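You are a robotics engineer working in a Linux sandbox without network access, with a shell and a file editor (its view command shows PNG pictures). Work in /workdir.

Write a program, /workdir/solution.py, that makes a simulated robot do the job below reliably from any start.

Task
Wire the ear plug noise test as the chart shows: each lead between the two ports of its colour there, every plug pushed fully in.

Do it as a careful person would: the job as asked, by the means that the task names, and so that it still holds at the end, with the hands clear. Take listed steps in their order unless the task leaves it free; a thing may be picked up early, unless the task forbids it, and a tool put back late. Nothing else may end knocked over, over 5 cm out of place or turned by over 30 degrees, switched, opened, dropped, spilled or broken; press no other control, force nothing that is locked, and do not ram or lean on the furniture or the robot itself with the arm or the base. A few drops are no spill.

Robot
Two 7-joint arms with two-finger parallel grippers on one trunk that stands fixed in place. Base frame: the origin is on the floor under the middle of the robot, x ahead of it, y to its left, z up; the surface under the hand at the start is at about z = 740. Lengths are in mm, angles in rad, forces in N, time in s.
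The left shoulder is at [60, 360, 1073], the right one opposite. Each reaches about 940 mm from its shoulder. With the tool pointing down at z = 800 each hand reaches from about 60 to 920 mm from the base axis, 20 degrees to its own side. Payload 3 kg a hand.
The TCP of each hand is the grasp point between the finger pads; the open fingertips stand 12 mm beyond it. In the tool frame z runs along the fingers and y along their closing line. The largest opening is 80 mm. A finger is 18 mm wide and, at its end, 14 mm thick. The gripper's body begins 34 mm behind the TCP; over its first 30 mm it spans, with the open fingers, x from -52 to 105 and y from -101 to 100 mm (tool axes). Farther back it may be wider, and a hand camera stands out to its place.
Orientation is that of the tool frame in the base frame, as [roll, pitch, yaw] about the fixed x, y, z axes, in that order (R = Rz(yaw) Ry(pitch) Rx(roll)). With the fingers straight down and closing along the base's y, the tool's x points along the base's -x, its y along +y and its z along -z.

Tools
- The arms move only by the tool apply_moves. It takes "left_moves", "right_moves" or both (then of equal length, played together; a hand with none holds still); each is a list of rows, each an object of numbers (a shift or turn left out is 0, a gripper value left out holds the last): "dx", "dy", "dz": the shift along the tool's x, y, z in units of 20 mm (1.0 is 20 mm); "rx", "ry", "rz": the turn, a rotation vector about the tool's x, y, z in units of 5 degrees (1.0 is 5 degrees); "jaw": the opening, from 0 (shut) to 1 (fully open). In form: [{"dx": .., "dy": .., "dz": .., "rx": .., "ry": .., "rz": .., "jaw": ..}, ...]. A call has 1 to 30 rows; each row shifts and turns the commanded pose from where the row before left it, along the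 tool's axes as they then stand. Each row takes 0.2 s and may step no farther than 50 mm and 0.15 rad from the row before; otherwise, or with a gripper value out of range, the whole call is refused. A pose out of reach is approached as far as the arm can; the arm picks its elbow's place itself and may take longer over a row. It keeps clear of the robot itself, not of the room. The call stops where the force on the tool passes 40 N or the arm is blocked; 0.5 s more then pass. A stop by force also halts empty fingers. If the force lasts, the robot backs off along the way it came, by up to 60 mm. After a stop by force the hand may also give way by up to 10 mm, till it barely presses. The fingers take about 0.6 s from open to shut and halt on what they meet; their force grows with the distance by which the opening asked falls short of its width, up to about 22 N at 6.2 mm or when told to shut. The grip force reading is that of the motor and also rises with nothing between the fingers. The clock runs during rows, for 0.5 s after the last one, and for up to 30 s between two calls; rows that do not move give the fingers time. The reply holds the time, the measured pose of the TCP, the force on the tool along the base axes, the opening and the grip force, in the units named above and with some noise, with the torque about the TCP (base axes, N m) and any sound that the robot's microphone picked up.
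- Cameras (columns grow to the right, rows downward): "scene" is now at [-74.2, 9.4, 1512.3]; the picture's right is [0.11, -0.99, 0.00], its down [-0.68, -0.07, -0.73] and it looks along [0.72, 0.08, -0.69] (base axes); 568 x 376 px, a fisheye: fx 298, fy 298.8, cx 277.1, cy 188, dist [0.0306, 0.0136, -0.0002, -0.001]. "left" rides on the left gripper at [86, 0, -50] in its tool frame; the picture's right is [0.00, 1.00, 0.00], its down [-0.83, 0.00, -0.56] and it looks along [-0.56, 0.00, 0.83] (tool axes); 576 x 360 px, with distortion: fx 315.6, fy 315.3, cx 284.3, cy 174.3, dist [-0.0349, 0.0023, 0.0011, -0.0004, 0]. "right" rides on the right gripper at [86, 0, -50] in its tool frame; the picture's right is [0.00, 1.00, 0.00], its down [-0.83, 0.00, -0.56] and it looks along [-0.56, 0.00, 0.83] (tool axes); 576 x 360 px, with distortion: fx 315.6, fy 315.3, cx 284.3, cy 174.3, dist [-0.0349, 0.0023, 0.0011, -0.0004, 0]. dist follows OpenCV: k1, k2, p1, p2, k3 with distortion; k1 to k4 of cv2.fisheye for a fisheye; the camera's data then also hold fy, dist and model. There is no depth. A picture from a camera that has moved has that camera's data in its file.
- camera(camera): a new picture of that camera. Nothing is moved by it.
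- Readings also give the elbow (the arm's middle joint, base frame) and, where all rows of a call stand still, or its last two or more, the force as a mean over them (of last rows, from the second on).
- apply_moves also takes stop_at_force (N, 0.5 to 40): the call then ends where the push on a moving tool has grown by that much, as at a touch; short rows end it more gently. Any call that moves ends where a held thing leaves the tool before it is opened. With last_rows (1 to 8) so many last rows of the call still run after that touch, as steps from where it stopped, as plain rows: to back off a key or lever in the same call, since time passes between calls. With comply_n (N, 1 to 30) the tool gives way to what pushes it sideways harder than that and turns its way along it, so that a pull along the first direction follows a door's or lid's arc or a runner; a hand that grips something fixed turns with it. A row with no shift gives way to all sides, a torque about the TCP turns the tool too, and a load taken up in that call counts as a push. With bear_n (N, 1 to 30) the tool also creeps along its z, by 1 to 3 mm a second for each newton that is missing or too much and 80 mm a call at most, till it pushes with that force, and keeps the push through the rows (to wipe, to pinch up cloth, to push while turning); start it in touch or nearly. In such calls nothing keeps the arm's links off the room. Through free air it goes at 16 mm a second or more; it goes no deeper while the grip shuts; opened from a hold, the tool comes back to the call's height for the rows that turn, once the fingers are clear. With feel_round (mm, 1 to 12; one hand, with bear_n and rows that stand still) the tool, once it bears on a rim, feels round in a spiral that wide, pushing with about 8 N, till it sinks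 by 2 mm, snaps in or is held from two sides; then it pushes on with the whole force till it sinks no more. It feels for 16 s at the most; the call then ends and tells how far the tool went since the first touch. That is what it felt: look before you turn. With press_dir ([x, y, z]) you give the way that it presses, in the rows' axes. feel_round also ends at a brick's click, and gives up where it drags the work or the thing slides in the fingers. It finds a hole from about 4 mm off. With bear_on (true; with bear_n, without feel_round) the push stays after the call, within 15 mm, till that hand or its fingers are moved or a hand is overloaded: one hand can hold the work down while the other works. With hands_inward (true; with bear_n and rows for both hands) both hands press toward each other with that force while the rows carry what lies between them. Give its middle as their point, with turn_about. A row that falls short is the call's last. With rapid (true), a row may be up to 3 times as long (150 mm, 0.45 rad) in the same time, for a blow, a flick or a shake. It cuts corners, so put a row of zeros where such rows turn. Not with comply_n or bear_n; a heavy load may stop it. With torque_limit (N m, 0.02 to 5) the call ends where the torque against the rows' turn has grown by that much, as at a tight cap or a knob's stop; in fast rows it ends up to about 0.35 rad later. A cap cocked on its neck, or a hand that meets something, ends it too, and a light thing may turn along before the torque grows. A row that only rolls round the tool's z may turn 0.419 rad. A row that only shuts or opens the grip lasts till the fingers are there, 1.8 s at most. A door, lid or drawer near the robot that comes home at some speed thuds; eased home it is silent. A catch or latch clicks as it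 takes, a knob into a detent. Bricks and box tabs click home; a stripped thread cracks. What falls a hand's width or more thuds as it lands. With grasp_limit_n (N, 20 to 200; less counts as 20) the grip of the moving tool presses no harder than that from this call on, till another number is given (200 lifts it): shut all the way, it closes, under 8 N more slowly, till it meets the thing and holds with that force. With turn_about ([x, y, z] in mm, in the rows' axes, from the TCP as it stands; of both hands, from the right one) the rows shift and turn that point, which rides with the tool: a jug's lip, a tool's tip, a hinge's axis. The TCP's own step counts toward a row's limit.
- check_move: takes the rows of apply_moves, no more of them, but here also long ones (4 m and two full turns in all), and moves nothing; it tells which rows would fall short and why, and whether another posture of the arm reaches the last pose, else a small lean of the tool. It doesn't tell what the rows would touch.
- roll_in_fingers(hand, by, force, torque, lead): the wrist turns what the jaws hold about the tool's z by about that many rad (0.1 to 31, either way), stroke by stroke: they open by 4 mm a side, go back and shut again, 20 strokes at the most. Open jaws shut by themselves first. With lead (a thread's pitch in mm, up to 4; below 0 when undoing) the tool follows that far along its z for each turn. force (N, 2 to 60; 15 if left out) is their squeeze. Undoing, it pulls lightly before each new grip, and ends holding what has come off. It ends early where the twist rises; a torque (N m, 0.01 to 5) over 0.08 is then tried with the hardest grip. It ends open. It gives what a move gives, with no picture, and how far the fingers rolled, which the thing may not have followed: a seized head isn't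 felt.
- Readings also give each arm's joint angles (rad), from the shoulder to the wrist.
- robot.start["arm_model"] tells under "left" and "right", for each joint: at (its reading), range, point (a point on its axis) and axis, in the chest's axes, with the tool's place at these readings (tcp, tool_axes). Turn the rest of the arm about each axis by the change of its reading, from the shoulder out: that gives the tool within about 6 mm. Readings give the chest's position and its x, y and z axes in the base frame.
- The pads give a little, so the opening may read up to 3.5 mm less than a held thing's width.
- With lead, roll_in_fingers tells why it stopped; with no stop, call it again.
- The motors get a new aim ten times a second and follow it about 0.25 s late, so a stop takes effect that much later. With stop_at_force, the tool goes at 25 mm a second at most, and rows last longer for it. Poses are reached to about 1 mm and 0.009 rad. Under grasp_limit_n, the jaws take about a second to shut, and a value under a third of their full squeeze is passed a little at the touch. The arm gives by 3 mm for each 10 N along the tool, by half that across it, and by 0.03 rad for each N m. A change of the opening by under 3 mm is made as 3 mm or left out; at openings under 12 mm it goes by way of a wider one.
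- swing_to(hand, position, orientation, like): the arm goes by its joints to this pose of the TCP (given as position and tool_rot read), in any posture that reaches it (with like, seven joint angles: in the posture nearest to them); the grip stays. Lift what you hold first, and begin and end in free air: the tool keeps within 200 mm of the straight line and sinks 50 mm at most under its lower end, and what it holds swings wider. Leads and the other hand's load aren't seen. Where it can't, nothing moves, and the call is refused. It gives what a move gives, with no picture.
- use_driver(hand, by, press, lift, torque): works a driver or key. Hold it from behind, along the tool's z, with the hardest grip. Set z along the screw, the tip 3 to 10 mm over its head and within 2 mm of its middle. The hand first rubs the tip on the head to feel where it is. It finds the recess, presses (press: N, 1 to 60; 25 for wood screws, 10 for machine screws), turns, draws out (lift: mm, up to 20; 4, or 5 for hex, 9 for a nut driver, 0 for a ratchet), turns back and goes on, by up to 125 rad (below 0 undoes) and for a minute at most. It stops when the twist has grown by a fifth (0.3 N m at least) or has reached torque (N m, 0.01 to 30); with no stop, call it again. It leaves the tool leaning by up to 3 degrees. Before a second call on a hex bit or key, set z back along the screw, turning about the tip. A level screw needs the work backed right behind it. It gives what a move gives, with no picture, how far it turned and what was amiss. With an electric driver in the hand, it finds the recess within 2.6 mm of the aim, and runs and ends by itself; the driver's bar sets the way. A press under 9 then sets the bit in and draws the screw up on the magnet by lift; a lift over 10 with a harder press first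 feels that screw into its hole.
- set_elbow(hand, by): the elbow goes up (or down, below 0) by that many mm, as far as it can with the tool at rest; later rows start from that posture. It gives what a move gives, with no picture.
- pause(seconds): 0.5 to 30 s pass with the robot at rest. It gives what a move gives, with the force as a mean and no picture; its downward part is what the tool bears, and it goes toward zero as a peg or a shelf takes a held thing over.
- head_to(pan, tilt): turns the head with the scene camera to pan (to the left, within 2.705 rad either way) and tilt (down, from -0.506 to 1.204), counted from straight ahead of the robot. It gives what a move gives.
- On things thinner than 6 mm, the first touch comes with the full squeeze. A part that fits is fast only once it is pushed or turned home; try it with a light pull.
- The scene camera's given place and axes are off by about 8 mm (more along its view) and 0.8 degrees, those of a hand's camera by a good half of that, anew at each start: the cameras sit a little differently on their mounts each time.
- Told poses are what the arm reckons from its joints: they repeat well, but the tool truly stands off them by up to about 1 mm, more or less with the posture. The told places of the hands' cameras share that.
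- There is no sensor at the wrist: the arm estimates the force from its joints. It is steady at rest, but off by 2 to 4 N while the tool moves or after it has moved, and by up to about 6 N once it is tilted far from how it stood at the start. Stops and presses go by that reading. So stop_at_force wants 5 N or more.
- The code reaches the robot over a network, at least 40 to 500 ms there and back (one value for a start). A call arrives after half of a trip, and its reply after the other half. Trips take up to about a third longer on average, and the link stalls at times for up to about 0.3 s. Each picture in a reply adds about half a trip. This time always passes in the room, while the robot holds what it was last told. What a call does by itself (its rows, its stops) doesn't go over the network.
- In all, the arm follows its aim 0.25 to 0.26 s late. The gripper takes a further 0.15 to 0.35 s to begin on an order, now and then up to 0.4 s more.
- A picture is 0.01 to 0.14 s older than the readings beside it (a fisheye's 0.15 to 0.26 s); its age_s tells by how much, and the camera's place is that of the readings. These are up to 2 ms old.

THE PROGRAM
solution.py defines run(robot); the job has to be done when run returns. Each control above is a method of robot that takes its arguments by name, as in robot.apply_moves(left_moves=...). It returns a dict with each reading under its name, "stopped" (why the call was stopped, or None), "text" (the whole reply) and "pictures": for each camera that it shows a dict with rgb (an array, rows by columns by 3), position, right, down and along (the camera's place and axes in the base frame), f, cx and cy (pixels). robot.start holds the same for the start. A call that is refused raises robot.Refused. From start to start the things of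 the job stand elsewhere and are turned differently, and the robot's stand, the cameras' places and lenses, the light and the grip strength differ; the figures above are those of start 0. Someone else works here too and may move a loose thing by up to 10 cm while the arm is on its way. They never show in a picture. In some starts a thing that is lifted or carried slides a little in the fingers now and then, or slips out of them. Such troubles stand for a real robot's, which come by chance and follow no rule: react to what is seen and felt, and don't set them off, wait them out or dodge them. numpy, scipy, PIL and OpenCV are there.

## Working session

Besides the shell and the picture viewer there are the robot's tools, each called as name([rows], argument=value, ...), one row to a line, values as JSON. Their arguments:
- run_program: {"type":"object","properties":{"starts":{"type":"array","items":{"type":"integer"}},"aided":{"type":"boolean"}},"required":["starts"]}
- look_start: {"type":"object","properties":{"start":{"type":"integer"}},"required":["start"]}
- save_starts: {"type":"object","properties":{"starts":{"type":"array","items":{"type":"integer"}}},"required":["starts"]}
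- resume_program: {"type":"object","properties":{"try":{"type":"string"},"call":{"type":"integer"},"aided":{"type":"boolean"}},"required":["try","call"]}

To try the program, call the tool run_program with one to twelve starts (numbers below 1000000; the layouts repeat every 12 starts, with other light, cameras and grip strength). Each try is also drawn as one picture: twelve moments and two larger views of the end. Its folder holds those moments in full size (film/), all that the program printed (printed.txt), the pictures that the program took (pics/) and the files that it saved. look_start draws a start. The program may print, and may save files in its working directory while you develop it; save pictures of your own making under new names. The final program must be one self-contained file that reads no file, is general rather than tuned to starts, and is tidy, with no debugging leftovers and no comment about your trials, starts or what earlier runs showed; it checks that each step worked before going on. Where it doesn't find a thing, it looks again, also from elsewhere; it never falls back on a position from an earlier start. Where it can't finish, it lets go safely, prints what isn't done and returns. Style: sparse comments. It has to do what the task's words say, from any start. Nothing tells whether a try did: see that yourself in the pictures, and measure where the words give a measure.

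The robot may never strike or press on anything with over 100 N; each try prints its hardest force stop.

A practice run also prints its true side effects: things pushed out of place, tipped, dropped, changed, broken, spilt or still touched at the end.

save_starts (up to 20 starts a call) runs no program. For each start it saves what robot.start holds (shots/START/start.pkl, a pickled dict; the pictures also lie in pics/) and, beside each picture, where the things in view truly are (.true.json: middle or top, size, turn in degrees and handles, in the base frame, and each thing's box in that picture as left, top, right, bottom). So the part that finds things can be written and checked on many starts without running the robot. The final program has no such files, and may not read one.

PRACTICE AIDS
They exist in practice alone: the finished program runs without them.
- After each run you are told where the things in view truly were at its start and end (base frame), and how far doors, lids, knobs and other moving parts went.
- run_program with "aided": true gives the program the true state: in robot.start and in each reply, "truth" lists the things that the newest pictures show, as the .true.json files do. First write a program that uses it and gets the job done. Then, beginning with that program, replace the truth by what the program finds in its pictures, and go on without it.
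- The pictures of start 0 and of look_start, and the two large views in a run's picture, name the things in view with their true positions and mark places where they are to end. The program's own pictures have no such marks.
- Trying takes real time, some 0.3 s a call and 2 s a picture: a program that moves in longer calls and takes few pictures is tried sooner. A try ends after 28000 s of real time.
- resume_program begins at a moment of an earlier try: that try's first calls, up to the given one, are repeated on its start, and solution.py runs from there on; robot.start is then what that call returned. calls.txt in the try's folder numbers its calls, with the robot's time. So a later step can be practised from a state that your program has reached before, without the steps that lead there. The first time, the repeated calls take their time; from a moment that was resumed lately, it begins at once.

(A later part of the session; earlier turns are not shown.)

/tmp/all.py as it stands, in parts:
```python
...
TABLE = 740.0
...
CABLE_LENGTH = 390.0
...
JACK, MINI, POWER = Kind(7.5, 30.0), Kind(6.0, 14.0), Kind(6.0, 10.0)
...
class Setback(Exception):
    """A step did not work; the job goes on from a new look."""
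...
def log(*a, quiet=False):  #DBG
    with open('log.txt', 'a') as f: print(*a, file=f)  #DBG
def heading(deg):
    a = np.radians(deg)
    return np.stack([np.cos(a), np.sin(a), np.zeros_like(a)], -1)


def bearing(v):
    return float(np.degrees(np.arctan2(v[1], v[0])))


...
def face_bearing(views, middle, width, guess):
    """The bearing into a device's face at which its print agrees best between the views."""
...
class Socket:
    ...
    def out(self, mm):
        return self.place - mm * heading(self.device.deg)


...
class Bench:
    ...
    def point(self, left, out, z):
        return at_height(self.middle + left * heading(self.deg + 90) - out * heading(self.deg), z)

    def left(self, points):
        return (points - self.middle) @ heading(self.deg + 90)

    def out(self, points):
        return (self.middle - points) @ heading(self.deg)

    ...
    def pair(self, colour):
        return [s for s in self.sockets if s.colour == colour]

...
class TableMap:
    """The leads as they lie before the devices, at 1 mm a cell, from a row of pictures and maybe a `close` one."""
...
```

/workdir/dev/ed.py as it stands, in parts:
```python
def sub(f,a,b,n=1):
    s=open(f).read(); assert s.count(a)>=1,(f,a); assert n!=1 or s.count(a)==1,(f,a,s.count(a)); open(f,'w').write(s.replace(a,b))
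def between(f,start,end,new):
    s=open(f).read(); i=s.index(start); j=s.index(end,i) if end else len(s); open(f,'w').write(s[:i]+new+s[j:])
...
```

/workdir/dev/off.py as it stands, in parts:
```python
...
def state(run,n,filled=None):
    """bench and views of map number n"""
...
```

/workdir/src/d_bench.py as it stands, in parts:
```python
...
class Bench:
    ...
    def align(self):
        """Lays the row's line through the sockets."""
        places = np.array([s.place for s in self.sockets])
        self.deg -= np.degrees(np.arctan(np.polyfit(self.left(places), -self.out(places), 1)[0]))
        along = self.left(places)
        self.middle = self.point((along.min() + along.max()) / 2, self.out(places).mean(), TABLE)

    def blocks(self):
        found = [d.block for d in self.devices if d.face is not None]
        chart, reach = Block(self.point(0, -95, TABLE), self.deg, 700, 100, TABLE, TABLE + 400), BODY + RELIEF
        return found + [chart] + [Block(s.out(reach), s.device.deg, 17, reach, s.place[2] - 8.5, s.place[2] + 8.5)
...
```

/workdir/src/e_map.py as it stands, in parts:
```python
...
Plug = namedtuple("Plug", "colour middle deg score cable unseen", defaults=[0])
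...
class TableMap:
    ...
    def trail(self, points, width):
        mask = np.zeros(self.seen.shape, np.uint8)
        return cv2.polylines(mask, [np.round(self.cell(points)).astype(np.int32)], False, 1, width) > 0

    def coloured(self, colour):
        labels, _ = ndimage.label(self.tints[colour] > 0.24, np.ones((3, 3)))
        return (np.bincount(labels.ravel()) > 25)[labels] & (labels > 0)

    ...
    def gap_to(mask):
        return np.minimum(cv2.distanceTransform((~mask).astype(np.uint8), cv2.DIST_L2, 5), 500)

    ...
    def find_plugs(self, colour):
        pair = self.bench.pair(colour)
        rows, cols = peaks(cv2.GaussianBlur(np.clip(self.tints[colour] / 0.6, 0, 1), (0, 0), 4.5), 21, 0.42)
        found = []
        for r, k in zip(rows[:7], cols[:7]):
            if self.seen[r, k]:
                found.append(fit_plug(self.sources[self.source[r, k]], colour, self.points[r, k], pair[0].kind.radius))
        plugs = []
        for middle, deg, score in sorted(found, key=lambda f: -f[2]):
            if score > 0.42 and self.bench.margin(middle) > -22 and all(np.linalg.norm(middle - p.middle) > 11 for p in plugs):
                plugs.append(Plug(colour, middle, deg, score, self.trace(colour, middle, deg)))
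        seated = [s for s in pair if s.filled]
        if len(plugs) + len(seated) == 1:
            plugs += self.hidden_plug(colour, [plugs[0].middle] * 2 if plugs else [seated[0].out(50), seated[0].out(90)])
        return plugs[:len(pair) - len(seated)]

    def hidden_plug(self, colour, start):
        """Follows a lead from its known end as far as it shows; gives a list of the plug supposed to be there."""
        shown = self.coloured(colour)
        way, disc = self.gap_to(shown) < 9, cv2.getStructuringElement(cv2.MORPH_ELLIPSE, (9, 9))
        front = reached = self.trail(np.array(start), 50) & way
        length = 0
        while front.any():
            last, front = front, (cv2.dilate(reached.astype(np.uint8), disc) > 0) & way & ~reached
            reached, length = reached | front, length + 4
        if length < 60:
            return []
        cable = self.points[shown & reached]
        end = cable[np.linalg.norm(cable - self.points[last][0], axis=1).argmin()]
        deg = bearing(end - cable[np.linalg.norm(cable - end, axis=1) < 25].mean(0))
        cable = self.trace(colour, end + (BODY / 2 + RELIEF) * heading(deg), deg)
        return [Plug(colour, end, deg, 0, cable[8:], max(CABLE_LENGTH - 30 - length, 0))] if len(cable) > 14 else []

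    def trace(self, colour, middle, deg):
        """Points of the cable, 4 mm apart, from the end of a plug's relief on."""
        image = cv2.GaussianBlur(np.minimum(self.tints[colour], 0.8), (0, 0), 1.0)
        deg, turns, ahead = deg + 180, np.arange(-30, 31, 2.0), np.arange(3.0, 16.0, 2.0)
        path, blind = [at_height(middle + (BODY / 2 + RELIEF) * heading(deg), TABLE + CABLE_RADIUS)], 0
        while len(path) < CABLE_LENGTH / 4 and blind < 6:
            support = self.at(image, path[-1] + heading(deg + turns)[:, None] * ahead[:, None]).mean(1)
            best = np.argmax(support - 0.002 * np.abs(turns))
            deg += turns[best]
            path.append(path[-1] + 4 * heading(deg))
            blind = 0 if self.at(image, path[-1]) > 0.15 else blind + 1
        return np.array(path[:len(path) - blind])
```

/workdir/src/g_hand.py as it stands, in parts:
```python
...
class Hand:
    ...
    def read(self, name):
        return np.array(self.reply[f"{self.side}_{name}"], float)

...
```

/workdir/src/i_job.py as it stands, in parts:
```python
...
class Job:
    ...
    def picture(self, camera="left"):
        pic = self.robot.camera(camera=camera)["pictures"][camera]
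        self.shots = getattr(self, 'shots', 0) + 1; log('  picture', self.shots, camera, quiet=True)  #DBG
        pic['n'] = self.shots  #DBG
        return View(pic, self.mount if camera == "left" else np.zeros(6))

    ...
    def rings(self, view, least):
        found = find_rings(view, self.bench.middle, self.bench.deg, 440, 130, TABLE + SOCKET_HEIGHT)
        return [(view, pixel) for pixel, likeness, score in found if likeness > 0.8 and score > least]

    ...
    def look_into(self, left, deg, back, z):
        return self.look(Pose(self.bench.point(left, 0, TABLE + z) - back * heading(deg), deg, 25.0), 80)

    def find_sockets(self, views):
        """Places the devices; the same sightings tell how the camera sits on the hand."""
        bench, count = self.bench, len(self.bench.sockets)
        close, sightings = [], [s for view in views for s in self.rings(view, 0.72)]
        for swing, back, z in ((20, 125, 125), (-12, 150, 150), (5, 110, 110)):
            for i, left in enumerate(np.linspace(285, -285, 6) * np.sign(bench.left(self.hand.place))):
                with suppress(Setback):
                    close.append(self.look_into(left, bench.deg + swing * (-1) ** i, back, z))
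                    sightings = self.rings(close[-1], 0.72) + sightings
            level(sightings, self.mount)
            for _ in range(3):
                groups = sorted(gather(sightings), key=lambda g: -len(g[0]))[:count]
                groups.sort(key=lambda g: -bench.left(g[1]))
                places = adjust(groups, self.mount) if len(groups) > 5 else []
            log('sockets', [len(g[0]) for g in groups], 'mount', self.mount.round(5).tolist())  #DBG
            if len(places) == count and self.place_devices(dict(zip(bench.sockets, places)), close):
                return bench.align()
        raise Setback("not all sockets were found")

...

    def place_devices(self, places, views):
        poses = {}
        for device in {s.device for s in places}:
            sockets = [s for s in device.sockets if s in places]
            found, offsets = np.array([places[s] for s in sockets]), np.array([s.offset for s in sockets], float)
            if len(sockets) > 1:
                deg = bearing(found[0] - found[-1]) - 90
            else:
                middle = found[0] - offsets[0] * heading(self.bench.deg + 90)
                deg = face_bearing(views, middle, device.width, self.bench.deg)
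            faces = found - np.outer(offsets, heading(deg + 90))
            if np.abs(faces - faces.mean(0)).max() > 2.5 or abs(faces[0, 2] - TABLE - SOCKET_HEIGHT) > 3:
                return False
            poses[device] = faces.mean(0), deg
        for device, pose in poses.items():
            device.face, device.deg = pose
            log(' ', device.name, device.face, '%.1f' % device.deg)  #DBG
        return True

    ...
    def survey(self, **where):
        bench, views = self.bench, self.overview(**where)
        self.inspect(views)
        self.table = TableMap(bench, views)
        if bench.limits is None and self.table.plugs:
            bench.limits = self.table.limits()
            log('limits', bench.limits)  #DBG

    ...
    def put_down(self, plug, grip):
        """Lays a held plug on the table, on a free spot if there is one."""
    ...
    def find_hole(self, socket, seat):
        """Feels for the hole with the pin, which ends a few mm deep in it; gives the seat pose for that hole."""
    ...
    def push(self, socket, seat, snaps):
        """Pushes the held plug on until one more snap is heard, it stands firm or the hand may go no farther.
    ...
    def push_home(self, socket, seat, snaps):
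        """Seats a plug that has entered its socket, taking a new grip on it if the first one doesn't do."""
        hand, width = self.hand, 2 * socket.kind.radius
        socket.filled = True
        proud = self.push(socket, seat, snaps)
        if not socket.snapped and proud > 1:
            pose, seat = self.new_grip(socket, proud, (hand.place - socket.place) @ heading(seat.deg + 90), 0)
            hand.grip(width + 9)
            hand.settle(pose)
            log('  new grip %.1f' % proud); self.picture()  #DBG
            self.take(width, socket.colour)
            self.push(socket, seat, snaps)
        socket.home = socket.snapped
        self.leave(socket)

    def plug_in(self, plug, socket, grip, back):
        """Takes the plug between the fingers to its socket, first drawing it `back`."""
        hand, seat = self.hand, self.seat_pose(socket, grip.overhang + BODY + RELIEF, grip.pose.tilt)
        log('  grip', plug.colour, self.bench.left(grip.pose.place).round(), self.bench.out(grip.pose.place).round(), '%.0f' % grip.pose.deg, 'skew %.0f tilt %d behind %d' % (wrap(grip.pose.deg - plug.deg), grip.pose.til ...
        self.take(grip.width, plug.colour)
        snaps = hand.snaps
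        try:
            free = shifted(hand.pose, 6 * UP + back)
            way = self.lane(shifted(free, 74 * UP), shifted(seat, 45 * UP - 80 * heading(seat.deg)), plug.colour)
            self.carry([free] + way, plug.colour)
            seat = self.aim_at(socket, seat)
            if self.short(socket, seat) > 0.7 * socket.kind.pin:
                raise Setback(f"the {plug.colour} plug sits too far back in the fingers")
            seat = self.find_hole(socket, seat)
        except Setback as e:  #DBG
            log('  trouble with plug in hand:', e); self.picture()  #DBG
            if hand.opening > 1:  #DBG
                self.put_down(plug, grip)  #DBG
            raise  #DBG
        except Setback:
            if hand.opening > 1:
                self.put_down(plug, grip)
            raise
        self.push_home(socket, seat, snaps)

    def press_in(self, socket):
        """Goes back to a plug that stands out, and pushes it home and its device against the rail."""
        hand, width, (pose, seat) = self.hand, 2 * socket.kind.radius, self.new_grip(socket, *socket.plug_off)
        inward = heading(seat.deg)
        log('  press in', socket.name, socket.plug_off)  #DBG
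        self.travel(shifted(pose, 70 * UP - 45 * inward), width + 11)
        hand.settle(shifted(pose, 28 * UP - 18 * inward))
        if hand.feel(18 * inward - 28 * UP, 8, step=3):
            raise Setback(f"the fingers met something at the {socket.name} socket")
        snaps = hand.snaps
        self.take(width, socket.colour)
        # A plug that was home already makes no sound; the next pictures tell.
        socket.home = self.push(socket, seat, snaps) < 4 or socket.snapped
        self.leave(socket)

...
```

```bash
cd /workdir; cat dev/t40.py; cat dev/t31.py; cat dev/off.py; python3 dev/t40.py 044_start138 21 23 27 28 29 2>&1 | cut -c1-220
```

```text
__name__='x'
exec(open('/workdir/dev/t31.py').read())
run=sys.argv[1]
for n in map(int,sys.argv[2:]):
    J=job_at(run,n); b,M=J.bench,J.table
    _,_,st=state(run,n); J.tried=defaultdict(list,st['tried'])
    print('map',n,'order',st['order'],'tried',{k:len(v) for k,v in J.tried.items()})
    for p in M.plugs:
        if p.colour!=st['order'][0]: continue
        print('  ',p.colour,b.left(p.middle).round(),b.out(p.middle).round(),round(p.deg),'%.2f'%p.score,len(p.cable),'grip',plan_grip(M,p) is not None,[(round(h.overhang),h.forward,round(float(h.cost),1)) for h in pinches(M,p,J.tried[p.colour])])
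        h=J.plan(p); print('   ->',say(J,(p,h) if h else None), None if h is None else (b.left(h.pose.place).round(),b.out(h.pose.place).round(),M.at(M.gaps[p.colour],h.pose.place)))
# what would the job choose at these maps?  t31.py run n n ...
exec(open('/workdir/dev/off.py').read())
import time
class H:
    def can_reach(self,p): return True
def job_at(run,n):
    b,views,st=state(run,n)
    M=TableMap(b,views[:3],views[3] if len(views)>3 else None)
    J=Job.__new__(Job); J.bench,J.table,J.hand=b,M,H()
    J.failures,J.presses,J.tried=Counter(),Counter(),defaultdict(list); J.barred=[]; J.order=st.get('order',[st.get('wiring')])
    return J
def say(J,c):
    b=J.bench
    if c is None: return 'NONE'
    p,st=c; t='%s(%.0f,%.0f)'%(p.colour,b.left(p.middle),b.out(p.middle))
    if st.lay:
        lay=st.lay; d=lay.deg+180*(not st.forward); q=lay.place+(st.overhang+25)*heading(d)
        return 'fetch %s over %d tilt %d cost %.1f %s to (%.0f,%.0f,%.0f)'%(t,st.overhang,st.pose.tilt,st.cost,'REGRIP'*bool(st.regrip),b.left(q),b.out(q),wrap(d-b.deg))
    return 'grip %s skew %.0f tilt %d behind %d -> %s'%(t,wrap(st.pose.deg-p.deg),st.pose.tilt,st.overhang+40,J.socket_for(p).name)
if __name__=='__main__':
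  ims=[]
  for a in sys.argv[1:]:
    if '_' in a: run=a; continue
    t=time.time(); J=job_at(run,int(a)); c=J.choose(); b,M=J.bench,J.table
    print(run,a,' '.join('%s(%.0f,%.0f)%s%s'%(p.colour[0],b.left(p.middle),b.out(p.middle),'?'*(not p.score),'E%d'%M.enclosed(p) if M.enclosed(p) else '') for p in M.plugs),'|',''.join(k[0] for k in J.order),say(J,c),'%.1fs'%(time.time()-t))
    im=drawmap(M); I=lambda p: tuple(int(round(x)) for x in M.cell(p))
    for g in M.loops.values(): im[(g>0)&(g<1.5)]=(255,0,255)
    if c and c[1].lay:
        st=c[1]; d=st.lay.deg+180*(not st.forward); q=st.lay.place+(st.overhang+25)*heading(d)
        cv2.circle(im,I(st.pose.place),8,(255,0,255),2); cv2.arrowedLine(im,I(q-25*heading(d)),I(q+25*heading(d)),(0,255,255),2)
    cv2.putText(im,run[4:]+' '+a,(150,330),0,0.7,(255,255,255),2); ims.append(im[:340,130:1000])
  save('/tmp/m.png',cv2.resize(tile(ims,2),None,fx=.8,fy=.8,interpolation=cv2.INTER_AREA))
import sys,glob,json,re,importlib.util,pickle
import numpy as np, cv2
np.set_printoptions(precision=2,suppress=True,linewidth=200)
src=''.join(open(f).read() for f in sorted(glob.glob('/workdir/src/*.py')))
open('/tmp/all.py','w').write(src)
exec(compile(src,'/tmp/all.py','exec'))
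def load(path,mount):
    path=path.replace('.png','')
    d=json.load(open(path+'.json')); d['rgb']=cv2.imread(path+'.png')[...,::-1].copy()
    return View(d,mount)
def save(f,im): cv2.imwrite(f,np.ascontiguousarray(np.clip(im,0,255).astype(np.uint8)[...,::-1]) if im.ndim==3 else im)
def truth(s):
    T={}
    for c in ['scene','left','right']:
        for t in json.load(open('/workdir/shots/%d/pics/000_%s.true.json'%(s%12,c)))['things']:
            if 'size' in t: T[(t['name'],tuple(t['centre']))]=t
    return list(T.values())
def tile(ims,cols):
    h=max(i.shape[0] for i in ims); w=max(i.shape[1] for i in ims)
    ims=[np.pad(i,((0,h-i.shape[0]),(0,w-i.shape[1]),(0,0))) for i in ims]
    while len(ims)%cols: ims.append(np.zeros_like(ims[0]))
    return np.vstack([np.hstack(ims[i:i+cols]) for i in range(0,len(ims),cols)])
COL=dict(red=(255,0,0),yellow=(255,255,0),green=(0,255,0),blue=(0,120,255))
def drawmap(M):
    im=np.zeros(M.points.shape,np.float32)
    for i,v in enumerate(M.sources): im[M.source==i]=v.sample(v.rgb,M.points[M.source==i])*.7*M.seen[M.source==i][:,None]
    for k in PIGMENTS: im[M.gaps[k]==0]=np.array(COL[k])*.75
    im[M.gap_aloft==0]=im[M.gap_aloft==0]*.6+100
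    im=np.ascontiguousarray(im.astype(np.uint8))
    I=lambda p: tuple(int(round(x)) for x in M.cell(p))
    for p in M.plugs:
        cv2.arrowedLine(im,I(p.middle),I(p.middle+50*heading(p.deg)),(255,255,255),1)
        for q in p.cable[::2]: cv2.circle(im,I(q),1,(255,255,255),-1)
    return im
def bench008(s):
    P=np.load('dev/ports%d.npy'%s); m=np.array([t for t in truth(s) if t['name']=='level meter'][0]['centre'])
    if len(P)==7: P=np.vstack([at_height(m+340*heading(45)+52*heading(135),780.5),P])
    b=Bench(at_height(P.mean(0),740),-45.); i=0
    for d in b.devices:
        p=P[i:i+len(d.sockets)]; i+=len(p); d.face=p.mean(0); d.deg=bearing(p[0]-p[-1])-90 if len(p)>1 else -45
    b.align()
    for so,c in zip(b.sockets,'yellow blue red yellow blue red green green'.split()): so.colour=c
    return b
def runpics(run):
    r=glob.glob('/workdir/runs/%s*'%run)[0]; L=open(r+'/log.txt').read()
    mount=np.array(eval(re.findall(r'mount (\[.*\])',L)[0]))
    fs=[f for f in sorted(glob.glob(r+'/pics/*.png'),key=lambda f:int(f.split('/')[-1].split('_')[0])) if not f.split('/')[-1].startswith('000')]
    return r,L,mount,fs
def state(run,n,filled=None):
    """bench and views of map number n"""
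    r,L,mount,fs=runpics(run)
    st=pickle.load(open(glob.glob(r+'/map%02d*.pkl'%n)[0],'rb'))
    b=Bench(st['middle'],st['deg'])
    b.limits=st['limits']
    for d,(f,deg) in zip(b.devices,st['devices']): d.face,d.deg=f,deg
    for s,(c,f,h) in zip(b.sockets,st['sockets']): s.colour,s.filled,s.home=c,f,h
    return b,[load(fs[i-1],mount) for i in st['views']],st
map 21 order ['green', 'yellow'] tried {'blue': 4, 'green': 2, 'red': 3, 'yellow': 1}
   green -251.0 185.0 -121 0.72 98 grip True [(-20, True, 0.0), (-20, False, 0.0), (16, True, 0.8), (16, False, 0.8)]
   -> grip green(-251,185) skew 0 tilt 31 behind 27 -> battery pack POWER (np.float64(-240.0), np.float64(188.0), array(0., dtype=float32))
   green -131.0 43.0 -41 0.65 10 grip False []
   -> NONE None
map 23 order ['green', 'yellow'] tried {'blue': 4, 'green': 3, 'red': 3, 'yellow': 1}
   green -114.0 4.0 -51 0.00 10 grip False []
   -> NONE None
map 27 order ['yellow', 'green'] tried {'blue': 4, 'green': 3, 'red': 3, 'yellow': 3}
map 28 order ['green'] tried {'blue': 4, 'green': 3, 'red': 3, 'yellow': 3}
   green -117.0 29.0 150 0.52 1 grip False []
   -> NONE None
map 29 order ['green'] tried {'blue': 4, 'green': 3, 'red': 3, 'yellow': 3}
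   green -111.0 21.0 -36 0.47 7 grip False []
   -> NONE None
```

```bash
cd /workdir; nproc; cat dev/ed.py; cat > dev/t50.py <<'E'
# maps with hidden plugs or short traces
__name__='x'
exec(open('/workdir/dev/t31.py').read())
cv2.setNumThreads(1)
for run in sys.argv[1:]:
    r=glob.glob('/workdir/runs/%s*'%run)[0]
    for f in sorted(glob.glob(r+'/map*survey.pkl')):
        n=int(f.split('/map')[1][:2]); b,views,st=state(run,n); M=TableMap(b,views[:3])
        free=sum(not s.filled for s in b.sockets)
        t=['%s(%.0f,%.0f) sc %.2f len %d %s'%(p.colour,b.left(p.middle),b.out(p.middle),p.score,len(p.cable),'anch'*any(s.filled for s in b.pair(p.colour))) for p in M.plugs if not p.score or len(p.cable)<25]
        if t or free!=len(M.plugs): print(run,n,free-len(M.plugs),t,flush=True)
E
(ls runs | grep "^04[14]\|^037" | OMP_NUM_THREADS=1 OPENBLAS_NUM_THREADS=1 timeout 500 xargs -P $(nproc) -n 1 python3 dev/t50.py > /tmp/t50.txt 2>&1; sort /tmp/t50.txt | cut -c1-200)
```

```text
2
def sub(f,a,b,n=1):
    s=open(f).read(); assert s.count(a)>=1,(f,a); assert n!=1 or s.count(a)==1,(f,a,s.count(a)); open(f,'w').write(s.replace(a,b))
def between(f,start,end,new):
    s=open(f).read(); i=s.index(start); j=s.index(end,i) if end else len(s); open(f,'w').write(s[:i]+new+s[j:])
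A,E,D,G,H,J='src/a_geom.py','src/e_map.py','src/d_bench.py','src/g_hand.py','src/h_plan.py','src/i_job.py'
037_start108 18 0 ['yellow(-141,187) sc 0.48 len 22 ']
037_start108 30 0 ['yellow(-140,187) sc 0.66 len 19 ']
037_start108 7 0 ['blue(-250,53) sc 0.60 len 24 ']
037_start109 19 0 ['green(-190,169) sc 0.71 len 23 ']
037_start109 7 0 ['red(-92,160) sc 0.80 len 20 ', 'green(-190,157) sc 0.74 len 14 ']
037_start110 11 0 ['green(174,172) sc 0.68 len 22 ']
037_start110 7 0 ['green(175,172) sc 0.69 len 23 ']
037_start111 17 0 ['yellow(-119,175) sc 0.66 len 1 ']
037_start113 13 0 ['yellow(-173,169) sc 0.58 len 20 ']
037_start113 15 0 ['green(154,220) sc 0.70 len 10 ']
037_start113 17 0 ['green(-364,198) sc 0.00 len 62 anch']
037_start114 11 0 ['green(-235,157) sc 0.67 len 17 ']
037_start114 19 0 ['yellow(-31,115) sc 0.60 len 14 ', 'green(319,4) sc 0.58 len 12 ', 'green(45,157) sc 0.48 len 20 ']
037_start114 21 0 ['yellow(-38,116) sc 0.59 len 15 ']
037_start114 23 0 ['yellow(-40,116) sc 0.59 len 14 ']
037_start114 25 0 ['yellow(-40,116) sc 0.59 len 14 ']
037_start114 27 0 ['yellow(-41,117) sc 0.44 len 14 ', 'green(40,109) sc 0.67 len 14 anch']
037_start114 29 0 ['yellow(-40,116) sc 0.59 len 14 ']
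037_start115 1 0 ['blue(-289,75) sc 0.61 len 14 ']
037_start115 5 0 ['red(-192,90) sc 0.59 len 6 ']
037_start116 1 0 ['red(321,79) sc 0.69 len 19 ']
037_start116 24 0 ['green(-107,94) sc 0.00 len 90 anch']
037_start116 3 0 ['green(-162,144) sc 0.70 len 23 ']
037_start117 5 0 ['red(-292,111) sc 0.68 len 14 ']
037_start117 9 0 ['green(-172,138) sc 0.72 len 16 ']
037_start118 3 0 ['red(185,110) sc 0.67 len 5 ']
041_start120 19 0 ['green(-117,138) sc 0.70 len 7 ']
041_start120 7 0 ['blue(-251,79) sc 0.65 len 16 ']
041_start123 5 0 ['red(-182,114) sc 0.66 len 10 ']
041_start124 13 0 ['green(117,157) sc 0.68 len 10 anch']
041_start124 15 0 ['green(-45,151) sc 0.62 len 7 anch']
041_start126 11 0 ['green(-236,169) sc 0.69 len 21 ']
041_start126 17 0 ['green(120,159) sc 0.73 len 8 ']
041_start126 25 0 ['yellow(-141,217) sc 0.67 len 10 ']
041_start127 1 0 ['blue(-290,74) sc 0.60 len 15 ']
041_start127 13 0 ['green(172,136) sc 0.65 len 4 ']
041_start127 15 0 ['green(172,136) sc 0.71 len 4 ']
041_start127 5 0 ['yellow(-248,194) sc 0.63 len 5 ']
041_start128 1 0 ['red(319,77) sc 0.63 len 18 ']
041_start128 11 0 ['green(296,153) sc 0.69 len 16 ']
041_start128 13 0 ['green(296,153) sc 0.69 len 16 ']
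041_start128 15 0 ['green(296,153) sc 0.69 len 16 ']
041_start128 17 0 ['green(296,153) sc 0.69 len 16 ']
041_start128 19 0 ['green(297,153) sc 0.69 len 16 ']
041_start128 21 0 ['green(296,153) sc 0.69 len 16 ']
041_start128 23 0 ['green(296,153) sc 0.69 len 16 ']
041_start128 3 0 ['green(-163,142) sc 0.64 len 24 ']
041_start128 9 0 ['green(297,153) sc 0.68 len 16 ']
041_start129 11 0 ['green(-170,135) sc 0.68 len 6 ']
041_start129 5 0 ['yellow(-267,199) sc 0.63 len 12 ']
041_start131 13 0 ['yellow(-124,183) sc 0.63 len 23 ']
041_start131 5 0 ['red(-143,116) sc 0.52 len 1 ']
041_start131 9 0 ['red(109,60) sc 0.57 len 3 ']
044_start132 15 0 ['green(-211,152) sc 0.65 len 24 ']
044_start132 17 0 ['green(-211,153) sc 0.65 len 23 ']
044_start133 15 0 ['green(-189,157) sc 0.71 len 24 ']
044_start133 17 0 ['green(-189,156) sc 0.72 len 24 ']
044_start133 3 0 ['yellow(-91,38) sc 0.61 len 19 ']
044_start134 17 0 ['green(160,203) sc 0.77 len 8 ']
044_start134 19 0 ['green(152,207) sc 0.79 len 9 anch']
044_start135 15 0 ['yellow(-121,195) sc 0.68 len 14 ']
044_start135 9 0 ['green(187,171) sc 0.73 len 15 ']
044_start136 11 0 ['green(161,158) sc 0.67 len 21 ']
044_start137 17 0 ['green(-364,197) sc 0.00 len 61 anch']
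044_start137 18 0 ['green(-159,279) sc 0.00 len 55 anch']
044_start138 21 0 ['green(-131,43) sc 0.65 len 10 ']
044_start138 23 0 ['green(-114,4) sc 0.00 len 10 anch']
044_start138 25 0 ['green(-112,4) sc 0.00 len 10 anch']
044_start138 27 0 ['green(-113,4) sc 0.00 len 10 anch']
044_start138 28 0 ['green(-117,29) sc 0.52 len 1 anch']
044_start138 29 0 ['green(-111,21) sc 0.47 len 7 anch']
044_start139 1 0 ['blue(-290,75) sc 0.54 len 15 ']
044_start139 14 0 ['green(172,133) sc 0.69 len 15 ']
044_start140 1 0 ['red(320,80) sc 0.70 len 19 ']
044_start141 9 0 ['green(-171,135) sc 0.71 len 3 ']
044_start143 21 0 ['yellow(-126,203) sc 0.66 len 12 ']
044_start143 9 0 ['green(171,127) sc 0.70 len 17 ']
```

```bash
cd /workdir; cat > /tmp/e1.py <<'E'
exec(open('dev/ed.py').read())
sub(J,'''            if len(sockets) > 1:
                deg = bearing(found[0] - found[-1]) - 90
            else:
                middle = found[0] - offsets[0] * heading(self.bench.deg + 90)
                deg = face_bearing(views, middle, device.width, self.bench.deg)
''','''            deg = self.bench.deg
            if len(sockets) > 1:
                deg = bearing(found[0] - found[-1]) - 90
            elif len(device.sockets) > 1:
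                deg = face_bearing(views, found[0] - offsets[0] * heading(deg + 90), device.width, deg)
''')
sub(J,'''    def place_devices(self, places, views):
''','''    def place_devices(self, places, views=()):
''')
sub(J,'''        close, sightings = [], [s for view in views for s in self.rings(view, 0.72)]
''','''        sightings = [s for view in views for s in self.rings(view, 0.72)]
''')
sub(J,'''                    close.append(self.look_into(left, bench.deg + swing * (-1) ** i, back, z))
                    sightings = self.rings(close[-1], 0.72) + sightings
''','''                    sightings = self.rings(self.look_into(left, bench.deg + swing * (-1) ** i, back, z), 0.72) + sightings
''')
sub(J,"self.place_devices(dict(zip(bench.sockets, places)), close)","self.place_devices(dict(zip(bench.sockets, places)))")
sub(D,'''        """Lays the row's line through the sockets."""
''','''        """Lays the row's line through the sockets; a device with only one is taken to stand square to it."""
''')
sub(D,'''        self.middle = self.point((along.min() + along.max()) / 2, self.out(places).mean(), TABLE)
''','''        self.middle = self.point((along.min() + along.max()) / 2, self.out(places).mean(), TABLE)
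        for device in self.devices:
            if len(device.sockets) == 1:
                device.deg = self.deg
''')
between(E,"        seated = [s for s in pair if s.filled]\n        if len(plugs) + len(seated) == 1:","    def trace(self",'''        seated = [s for s in pair if s.filled]
        plugs = plugs[:len(pair) - len(seated)]
        if len(seated) == 1 and not (plugs and len(plugs[0].cable) > 14):
            far = self.hidden_plug(colour, [seated[0].out(50), seated[0].out(90)])
            return [plugs[0]._replace(cable=far[0].cable, unseen=far[0].unseen)] if plugs and far else plugs or far
        if not seated and len(plugs) == 1:
            return plugs + self.hidden_plug(colour, [plugs[0].middle] * 2)
        return plugs

    def hidden_plug(self, colour, start):
        """Follows a lead from its known end as far as it shows; gives a list of the plug supposed to be there."""
        shown, steps = self.coloured(colour), []
        way, disc = self.gap_to(shown) < 9, cv2.getStructuringElement(cv2.MORPH_ELLIPSE, (9, 9))
        front = reached = self.trail(np.array(start), 50) & way
        while front.any():
            steps.append(self.points[front & shown])
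            front = (cv2.dilate(reached.astype(np.uint8), disc) > 0) & way & ~reached
            reached = reached | front
        path = []
        for points in filter(len, steps[::-1]):
            gaps = np.linalg.norm(points - (path or points)[-1], axis=1)
            path.append(points[gaps < gaps.min() + 4].mean(0))
        if len(path) < 22:
            return []
        return [Plug(colour, path[0], bearing(path[0] - path[6]), 0, np.array(path[8:]), max(CABLE_LENGTH - 30 - 4 * len(steps), 0))]

''')
E
python3 /tmp/e1.py; sed -i 's/(path or points)\[-1\]/(path[-1] if path else points[0])/' src/e_map.py
python3 dev/t31.py 044_start138 23 27 28 29 044_start137 17 18 037_start113 17 037_start116 24 041_start124 13 15 044_start134 19 037_start114 27
```

```text
044_start138 23 y(313,182) y(-123,188) g(-113,4)? | gy fetch green(-113,4) over 168 tilt 8 cost 9.5  to (68,160,87) 3.7s
044_start138 27 g(-112,4)? | g fetch green(-112,4) over 168 tilt 8 cost 10.7  to (-204,275,-154) 4.2s
044_start138 28 g(-117,29) | g fetch green(-117,29) over 172 tilt 8 cost 10.6  to (-197,277,-156) 4.1s
044_start138 29 g(-111,21) | g fetch green(-111,21) over 128 tilt 24 cost 8.8  to (-237,246,-139) 4.0s
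044_start137 17 y(287,166) g(-364,197)? | gy fetch green(-364,197) over 152 tilt 8 cost 6.7  to (-157,271,134) 4.4s
044_start137 18 y(290,165) g(-159,278)? | gy fetch green(-159,278) over 188 tilt 8 cost 5.4  to (-191,319,-136) 3.9s
037_start113 17 y(278,162) g(-363,194)? | gy fetch green(-363,194) over 148 tilt 8 cost 6.8  to (-157,270,134) 3.9s
037_start116 24 y(277,204) y(-182,180) g(-106,96)? | gy fetch green(-106,96) over 68 tilt 8 cost 4.3  to (49,148,69) 3.2s
041_start124 13 y(274,176) y(-182,222) g(117,157) | gy fetch green(117,157) over -20 tilt 0 cost 2.0 REGRIP to (-36,143,42) 4.1s
041_start124 15 y(275,176) y(-182,223) g(-45,151) | gy grip green(-45,151) skew 0 tilt 31 behind 27 -> level meter POWER 2.0s
044_start134 19 y(289,154) g(152,207) | gy fetch green(152,207) over -20 tilt 0 cost 0.7 REGRIP to (151,154,60) 3.1s
037_start114 27 y(369,187) y(-41,117) g(40,109) | gy grip green(40,109) skew 0 tilt 31 behind 27 -> level meter POWER 2.1s
```

View /tmp/m.png

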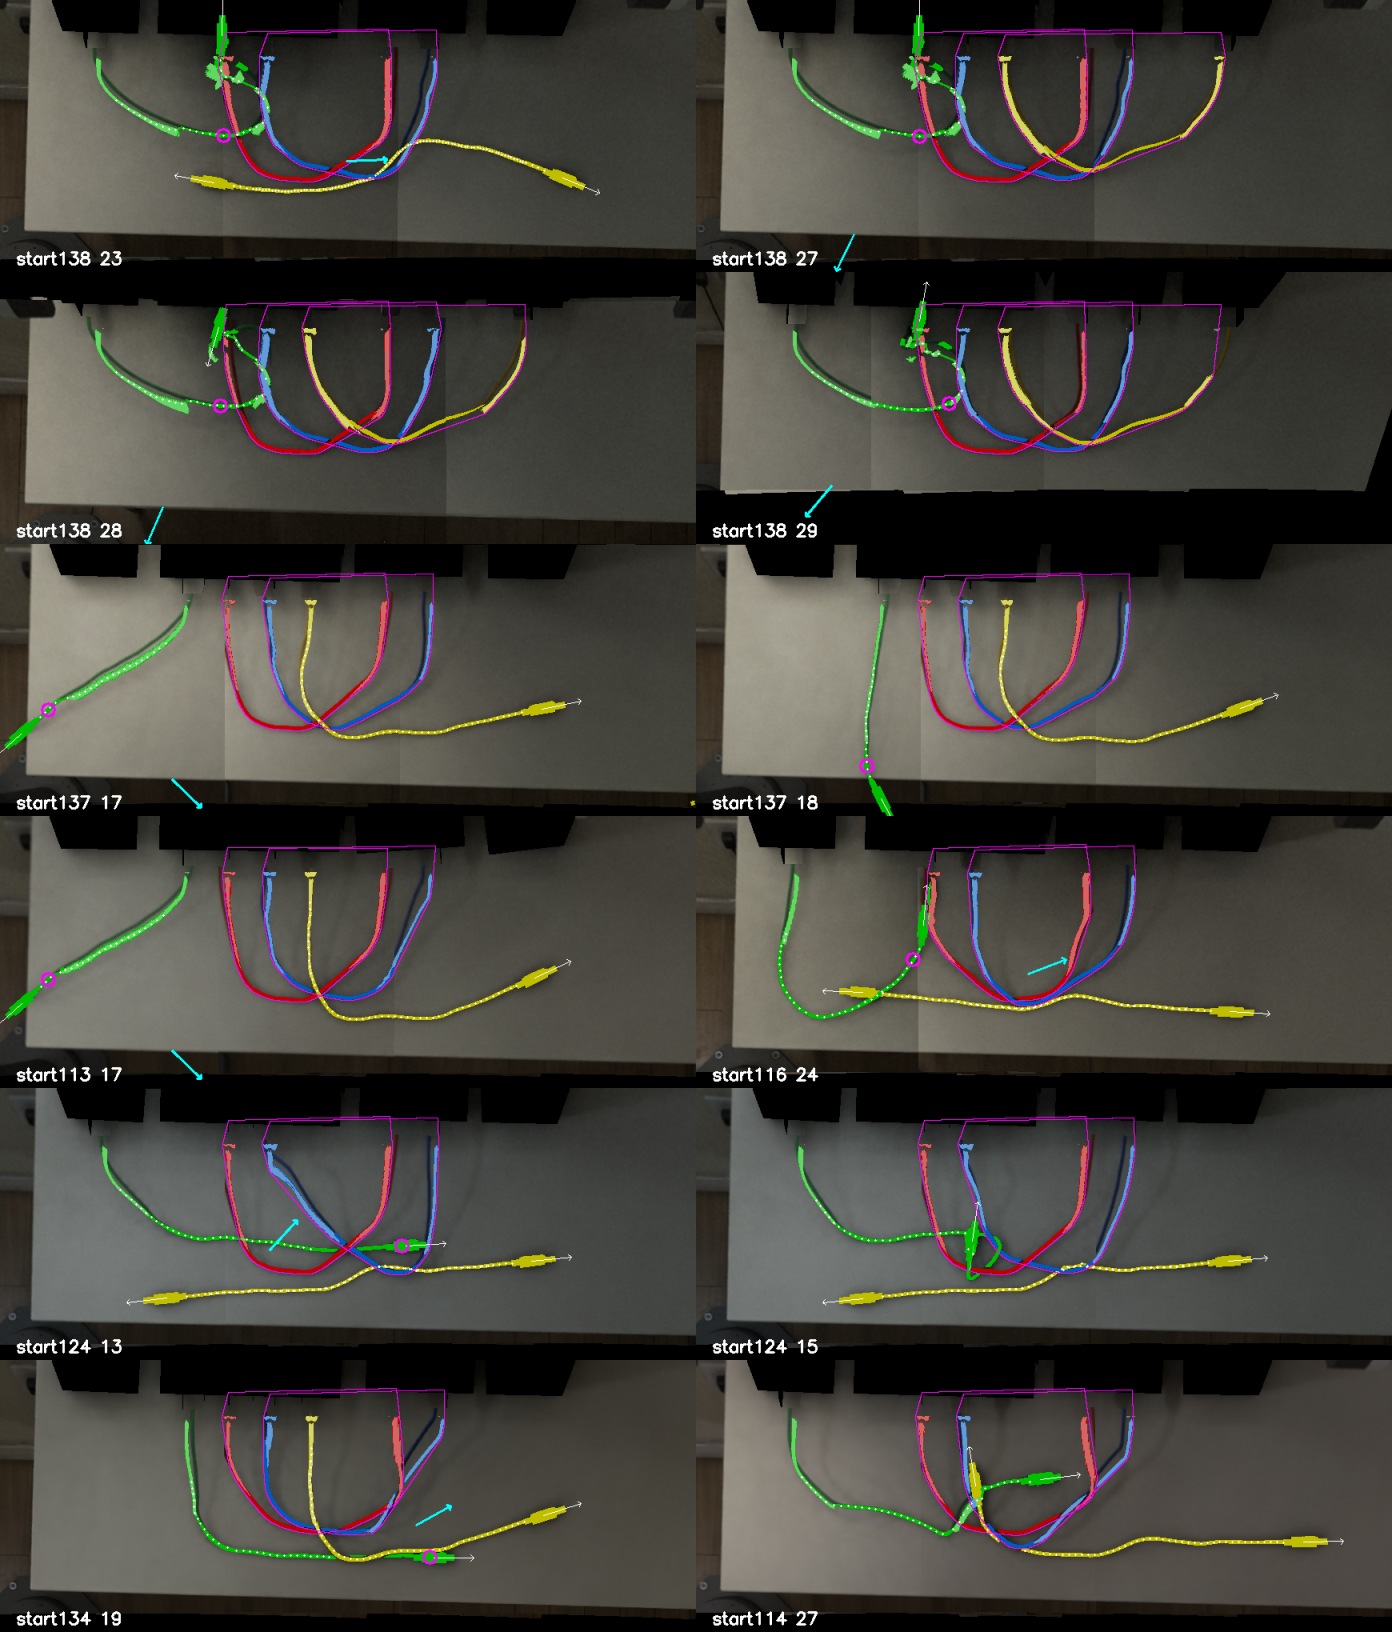

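```bash
cd /workdir; cat > /tmp/e2.py <<'E'
exec(open('dev/ed.py').read())
sub(J,'''        proud = self.push(socket, seat, snaps)
        if not socket.snapped and proud > 1:
''','''        proud = self.push(socket, seat, snaps)
        # A power plug's pin is too short to hold it unless it is home.
        if not socket.snapped and socket.kind is POWER:
            socket.filled, self.lost = False, socket.device
            raise Setback(f"the {socket.colour} plug did not go into the {socket.name} socket")
        if not socket.snapped and proud > 1:
''')
between(J,"            seat = self.find_hole(socket, seat)\n        except Setback as e:","    def press_in",'''            self.push_home(socket, self.find_hole(socket, seat), snaps)
        except Setback:
            log('  trouble with plug in hand'); self.picture()  #DBG
            if hand.opening > 1 and not socket.filled:
                self.put_down(plug, grip)
            raise

''')
E
python3 /tmp/e2.py; grep -n "deepcopy\|is POWER" src/*.py | head; for r in 137 143; do n=$(grep -n "trouble with plug in hand: the hand" runs/044_start$r/log.txt | head -1 | cut -d: -f1); sed -n "$((n-10)),$((n))p" runs/044_start$r/log.txt | cut -c1-300; echo; done; grep -c "SETBACK" runs/04[14]*/log.txt | tr '\n' ' '; cat runs/04[14]*/log.txt | grep SETBACK | grep -v "^$" | sort | uniq -c | sort -rn
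```

```text
src/a_geom.py:4:from copy import copy, deepcopy
src/e_map.py:208:        table.bench, table.gaps, table.loops = deepcopy(self.bench), dict(self.gaps), dict(self.loops)
src/i_job.py:580:        if not socket.snapped and socket.kind is POWER:


runs/041_start120/log.txt:1 runs/041_start121/log.txt:1 runs/041_start122/log.txt:1 runs/041_start123/log.txt:6 runs/041_start124/log.txt:1 runs/041_start125/log.txt:0 runs/041_start126/log.txt:0 runs/041_start127/log.txt:0 runs/041_start128/log.txt:8 runs/041_start129/log.txt:1 runs/041_start130/log.txt:0 runs/041_start131/log.txt:0 runs/044_start132/log.txt:0 runs/044_start133/log.txt:2 runs/044_start134/log.txt:0 runs/044_start135/log.txt:0 runs/044_start136/log.txt:0 runs/044_start137/log.txt:1 runs/044_start138/log.txt:0 runs/044_start139/log.txt:13 runs/044_start140/log.txt:0 runs/044_start141/log.txt:0 runs/044_start142/log.txt:0 runs/044_start143/log.txt:1      16 SETBACK the hand did not get to where it was sent
      8 SETBACK the red lead can't be taken where it was meant to be
      4 SETBACK the yellow plug has slipped in the fingers
      3 SETBACK the fingers met something above the table
      1 SETBACK the yellow plug missed the speaker INPUT socket
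      1 SETBACK the yellow lead is not in the fingers
      1 SETBACK the red plug has slipped in the fingers
      1 SETBACK the green plug missed the level meter POWER socket
      1 SETBACK the green lead is not in the fingerssed: invalid option -- '1'
Usage: sed [OPTION]... {script-only-if-no-other-script} [input-file]...

  -n, --quiet, --silent
                 suppress automatic printing of pattern space
      --debug
                 annotate program execution
  -e script, --expression=script
                 add the script to the commands to be executed
  -f script-file, --file=script-file
                 add the contents of script-file to the commands to be executed
  --follow-symlinks
                 follow symlinks when processing in place
  -i[SUFFIX], --in-place[=SUFFIX]
                 edit files in place (makes backup if SUFFIX supplied)
  -l N, --line-length=N
                 specify the desired line-wrap length for the 'l' command
  --posix
                 disable all GNU extensions.
  -E, -r, --regexp-extended
                 use extended regular expressions in the script
                 (for portability use POSIX -E).
  -s, --separate
                 consider files as separate rather than as a single,
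                 continuous long stream.
      --sandbox
                 operate in sandbox mode (disable e/r/w commands).
  -u, --unbuffered
                 load minimal amounts of data from the input files and flush
                 the output buffers more often
  -z, --null-data
                 separate lines by NUL characters
      --help     display this help and exit
      --version  output version information and exit

If no -e, --expression, -f, or --file option is given, then the first
non-option argument is taken as the sed script to interpret.  All
remaining arguments are names of input files; if no input files are
specified, then the standard input is read.

GNU sed home page: <https://www.gnu.org/software/sed/>.
General help using GNU software: <https://www.gnu.org/gethelp/>.
sed: invalid option -- '1'
Usage: sed [OPTION]... {script-only-if-no-other-script} [input-file]...

  -n, --quiet, --silent
                 suppress automatic printing of pattern space
      --debug
                 annotate program execution
  -e script, --expression=script
                 add the script to the commands to be executed
  -f script-file, --file=script-file
                 add the contents of script-file to the commands to be executed
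  --follow-symlinks
                 follow symlinks when processing in place
  -i[SUFFIX], --in-place[=SUFFIX]
                 edit files in place (makes backup if SUFFIX supplied)
  -l N, --line-length=N
                 specify the desired line-wrap length for the 'l' command
  --posix
                 disable all GNU extensions.
  -E, -r, --regexp-extended
                 use extended regular expressions in the script
                 (for portability use POSIX -E).
  -s, --separate
                 consider files as separate rather than as a single,
                 continuous long stream.
      --sandbox
                 operate in sandbox mode (disable e/r/w commands).
  -u, --unbuffered
                 load minimal amounts of data from the input files and flush
                 the output buffers more often
  -z, --null-data
                 separate lines by NUL characters
      --help     display this help and exit
      --version  output version information and exit

If no -e, --expression, -f, or --file option is given, then the first
non-option argument is taken as the sed script to interpret.  All
remaining arguments are names of input files; if no input files are
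specified, then the standard input is read.

GNU sed home page: <https://www.gnu.org/software/sed/>.
General help using GNU software: <https://www.gnu.org/gethelp/>.
```

```bash
cd /workdir; sed -i 's/socket.kind is POWER/socket.kind == POWER/' src/i_job.py; for f in runs/044_start137 runs/044_start143 runs/041_start12[0-4] runs/041_start129; do for n in $(grep -n "SETBACK the hand did not" $f/log.txt | cut -d: -f1); do echo == $f $n; sed -n "$((n-7)),$((n))p" $f/log.txt | cut -c1-330; done; done
```

```text
== runs/044_start137 426
  picture 56 left
   play 5 {} [660.1 217.8 864.7] F [-0.2 -1.3 -0.2] op 79.6 q [ 0.   0.7  0.1  1.5 -2.7 -0.6  2.1]  
   play 3 {} [657.8 219.6 868.6] F [ 0.3 -1.  -0.8] op 79.6 q [ 0.   0.7  0.1  1.6 -2.7 -0.6  2.1]  
   play 3 {} [655.4 221.3 870.5] F [ 1.3 -2.7 -0.2] op 79.6 q [ 0.   0.7  0.   1.6 -2.7 -0.6  2.1]  
   play 5 {} [655.1 223.2 871.3] F [ 0.4 -2.  -0.9] op 79.6 q [ 0.   0.7  0.   1.6 -2.7 -0.6  2.1]  
   play 9 {} [654.  224.3 871.3] F [ 0.2 -1.9 -0.3] op 79.6 q [ 0.1  0.7  0.   1.6 -2.7 -0.6  2.1]  
   play 9 {} [653.9 223.9 871.4] F [ 0.2 -2.3 -0.1] op 79.6 q [ 0.1  0.7  0.   1.6 -2.7 -0.6  2.1]  
SETBACK the hand did not get to where it was sent
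== runs/044_start143 286
  pinch 302.0 103.0 deg 301 tilt 24 open 39 over 24 fwd False cost 4.6
   play 1 {} [876.7 307.2 754.7] F [-1.8 -0.5  0.6] op 2.4 q [-0.1  1.3  0.2  0.9  0.3  0.8 -1.3]  
   play 25 {'stop_at_force': 9} [857.8 359.  841.8] F [-1.   1.3  0.8] op 2.4 q [-0.1  1.4  0.2  0.5  0.1  1.4 -1.8]  
   play 9 {} [856.1 360.8 841.3] F [-1.2 -0.3  1.7] op 2.4 q [-0.1  1.4  0.2  0.5  0.1  1.4 -1.8]  
   play 13 {} [853.7 360.9 840.8] F [-1.2  0.2  2.4] op 2.4 q [-0.1  1.4  0.2  0.4  0.1  1.4 -1.9]  
   play 12 {} [852.7 362.  840.6] F [-0.3  1.6  1.2] op 2.4 q [-0.1  1.3  0.2  0.5  0.1  1.4 -1.9]  
   play 12 {'stop_at_force': 8} [851.4 362.  838.5] F [ 0.2  1.9 -0.3] op 2.4 q [-0.1  1.4  0.2  0.5  0.1  1.4 -1.9]  
SETBACK the hand did not get to where it was sent
== runs/041_start123 753
  again depth -1.2 True F [-3.8  2.   1.4]
   play 1 {} [544.7 -14.2 788.3] F [ 0.7  1.8 -0.1] op 9.9 q [ 0.3  0.7  0.5  2.2  0.7 -0.3 -0.9]  
   play 1 {} [547.4 -11.8 790.7] F [0.4 2.  0.1] op 9.9 q [ 0.3  0.7  0.5  2.2  0.7 -0.3 -0.9]  
   play 1 {} [547.5 -10.4 790.8] F [0.1 1.5 0.9] op 9.9 q [ 0.3  0.7  0.5  2.2  0.7 -0.3 -0.9]  
   play 1 {} [547.4 -11.6 791.7] F [0.3 1.5 0.8] op 0.0 q [ 0.3  0.7  0.5  2.2  0.7 -0.3 -0.9]  stopped in row 1 (left hand): the held thing left the tool; the commanded pose is now the measured one
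  trouble with plug in hand: the hand did not get to where it was sent
  picture 97 left
SETBACK the hand did not get to where it was sent
== runs/041_start123 1028
   play 1 {} [663.1  88.  785.6] F [-21.4  19.3   2.3] op 10.6 q [-0.   0.8  0.5  2.   0.7 -0.2 -1.2]  
   play 1 {} [672.1  81.4 791.8] F [-4.3  9.5  4.8] op 11.2 q [-0.   0.8  0.5  2.   0.7 -0.2 -1.2]  
  trouble with plug in hand: the hand did not get to where it was sent
  picture 140 left
   play 14 {'stop_at_force': 9} [604.6 143.2 828.6] F [-1.   3.4  1.4] op 11.2 q [-0.4  0.6  0.7  2.2  0.4  0.3 -1.6]  
   play 1 {} [605.8 145.5 831.2] F [0.  2.3 0.5] op 11.2 q [-0.4  0.6  0.8  2.2  0.4  0.3 -1.6]  
   play 15 {'stop_at_force': 8} [605.9 145.6 760.9] F [-0.1  2.6  2.2] op 11.2 q [-0.4  0.8  0.7  2.2  0.3  0.2 -1.7]  
SETBACK the hand did not get to where it was sent
```

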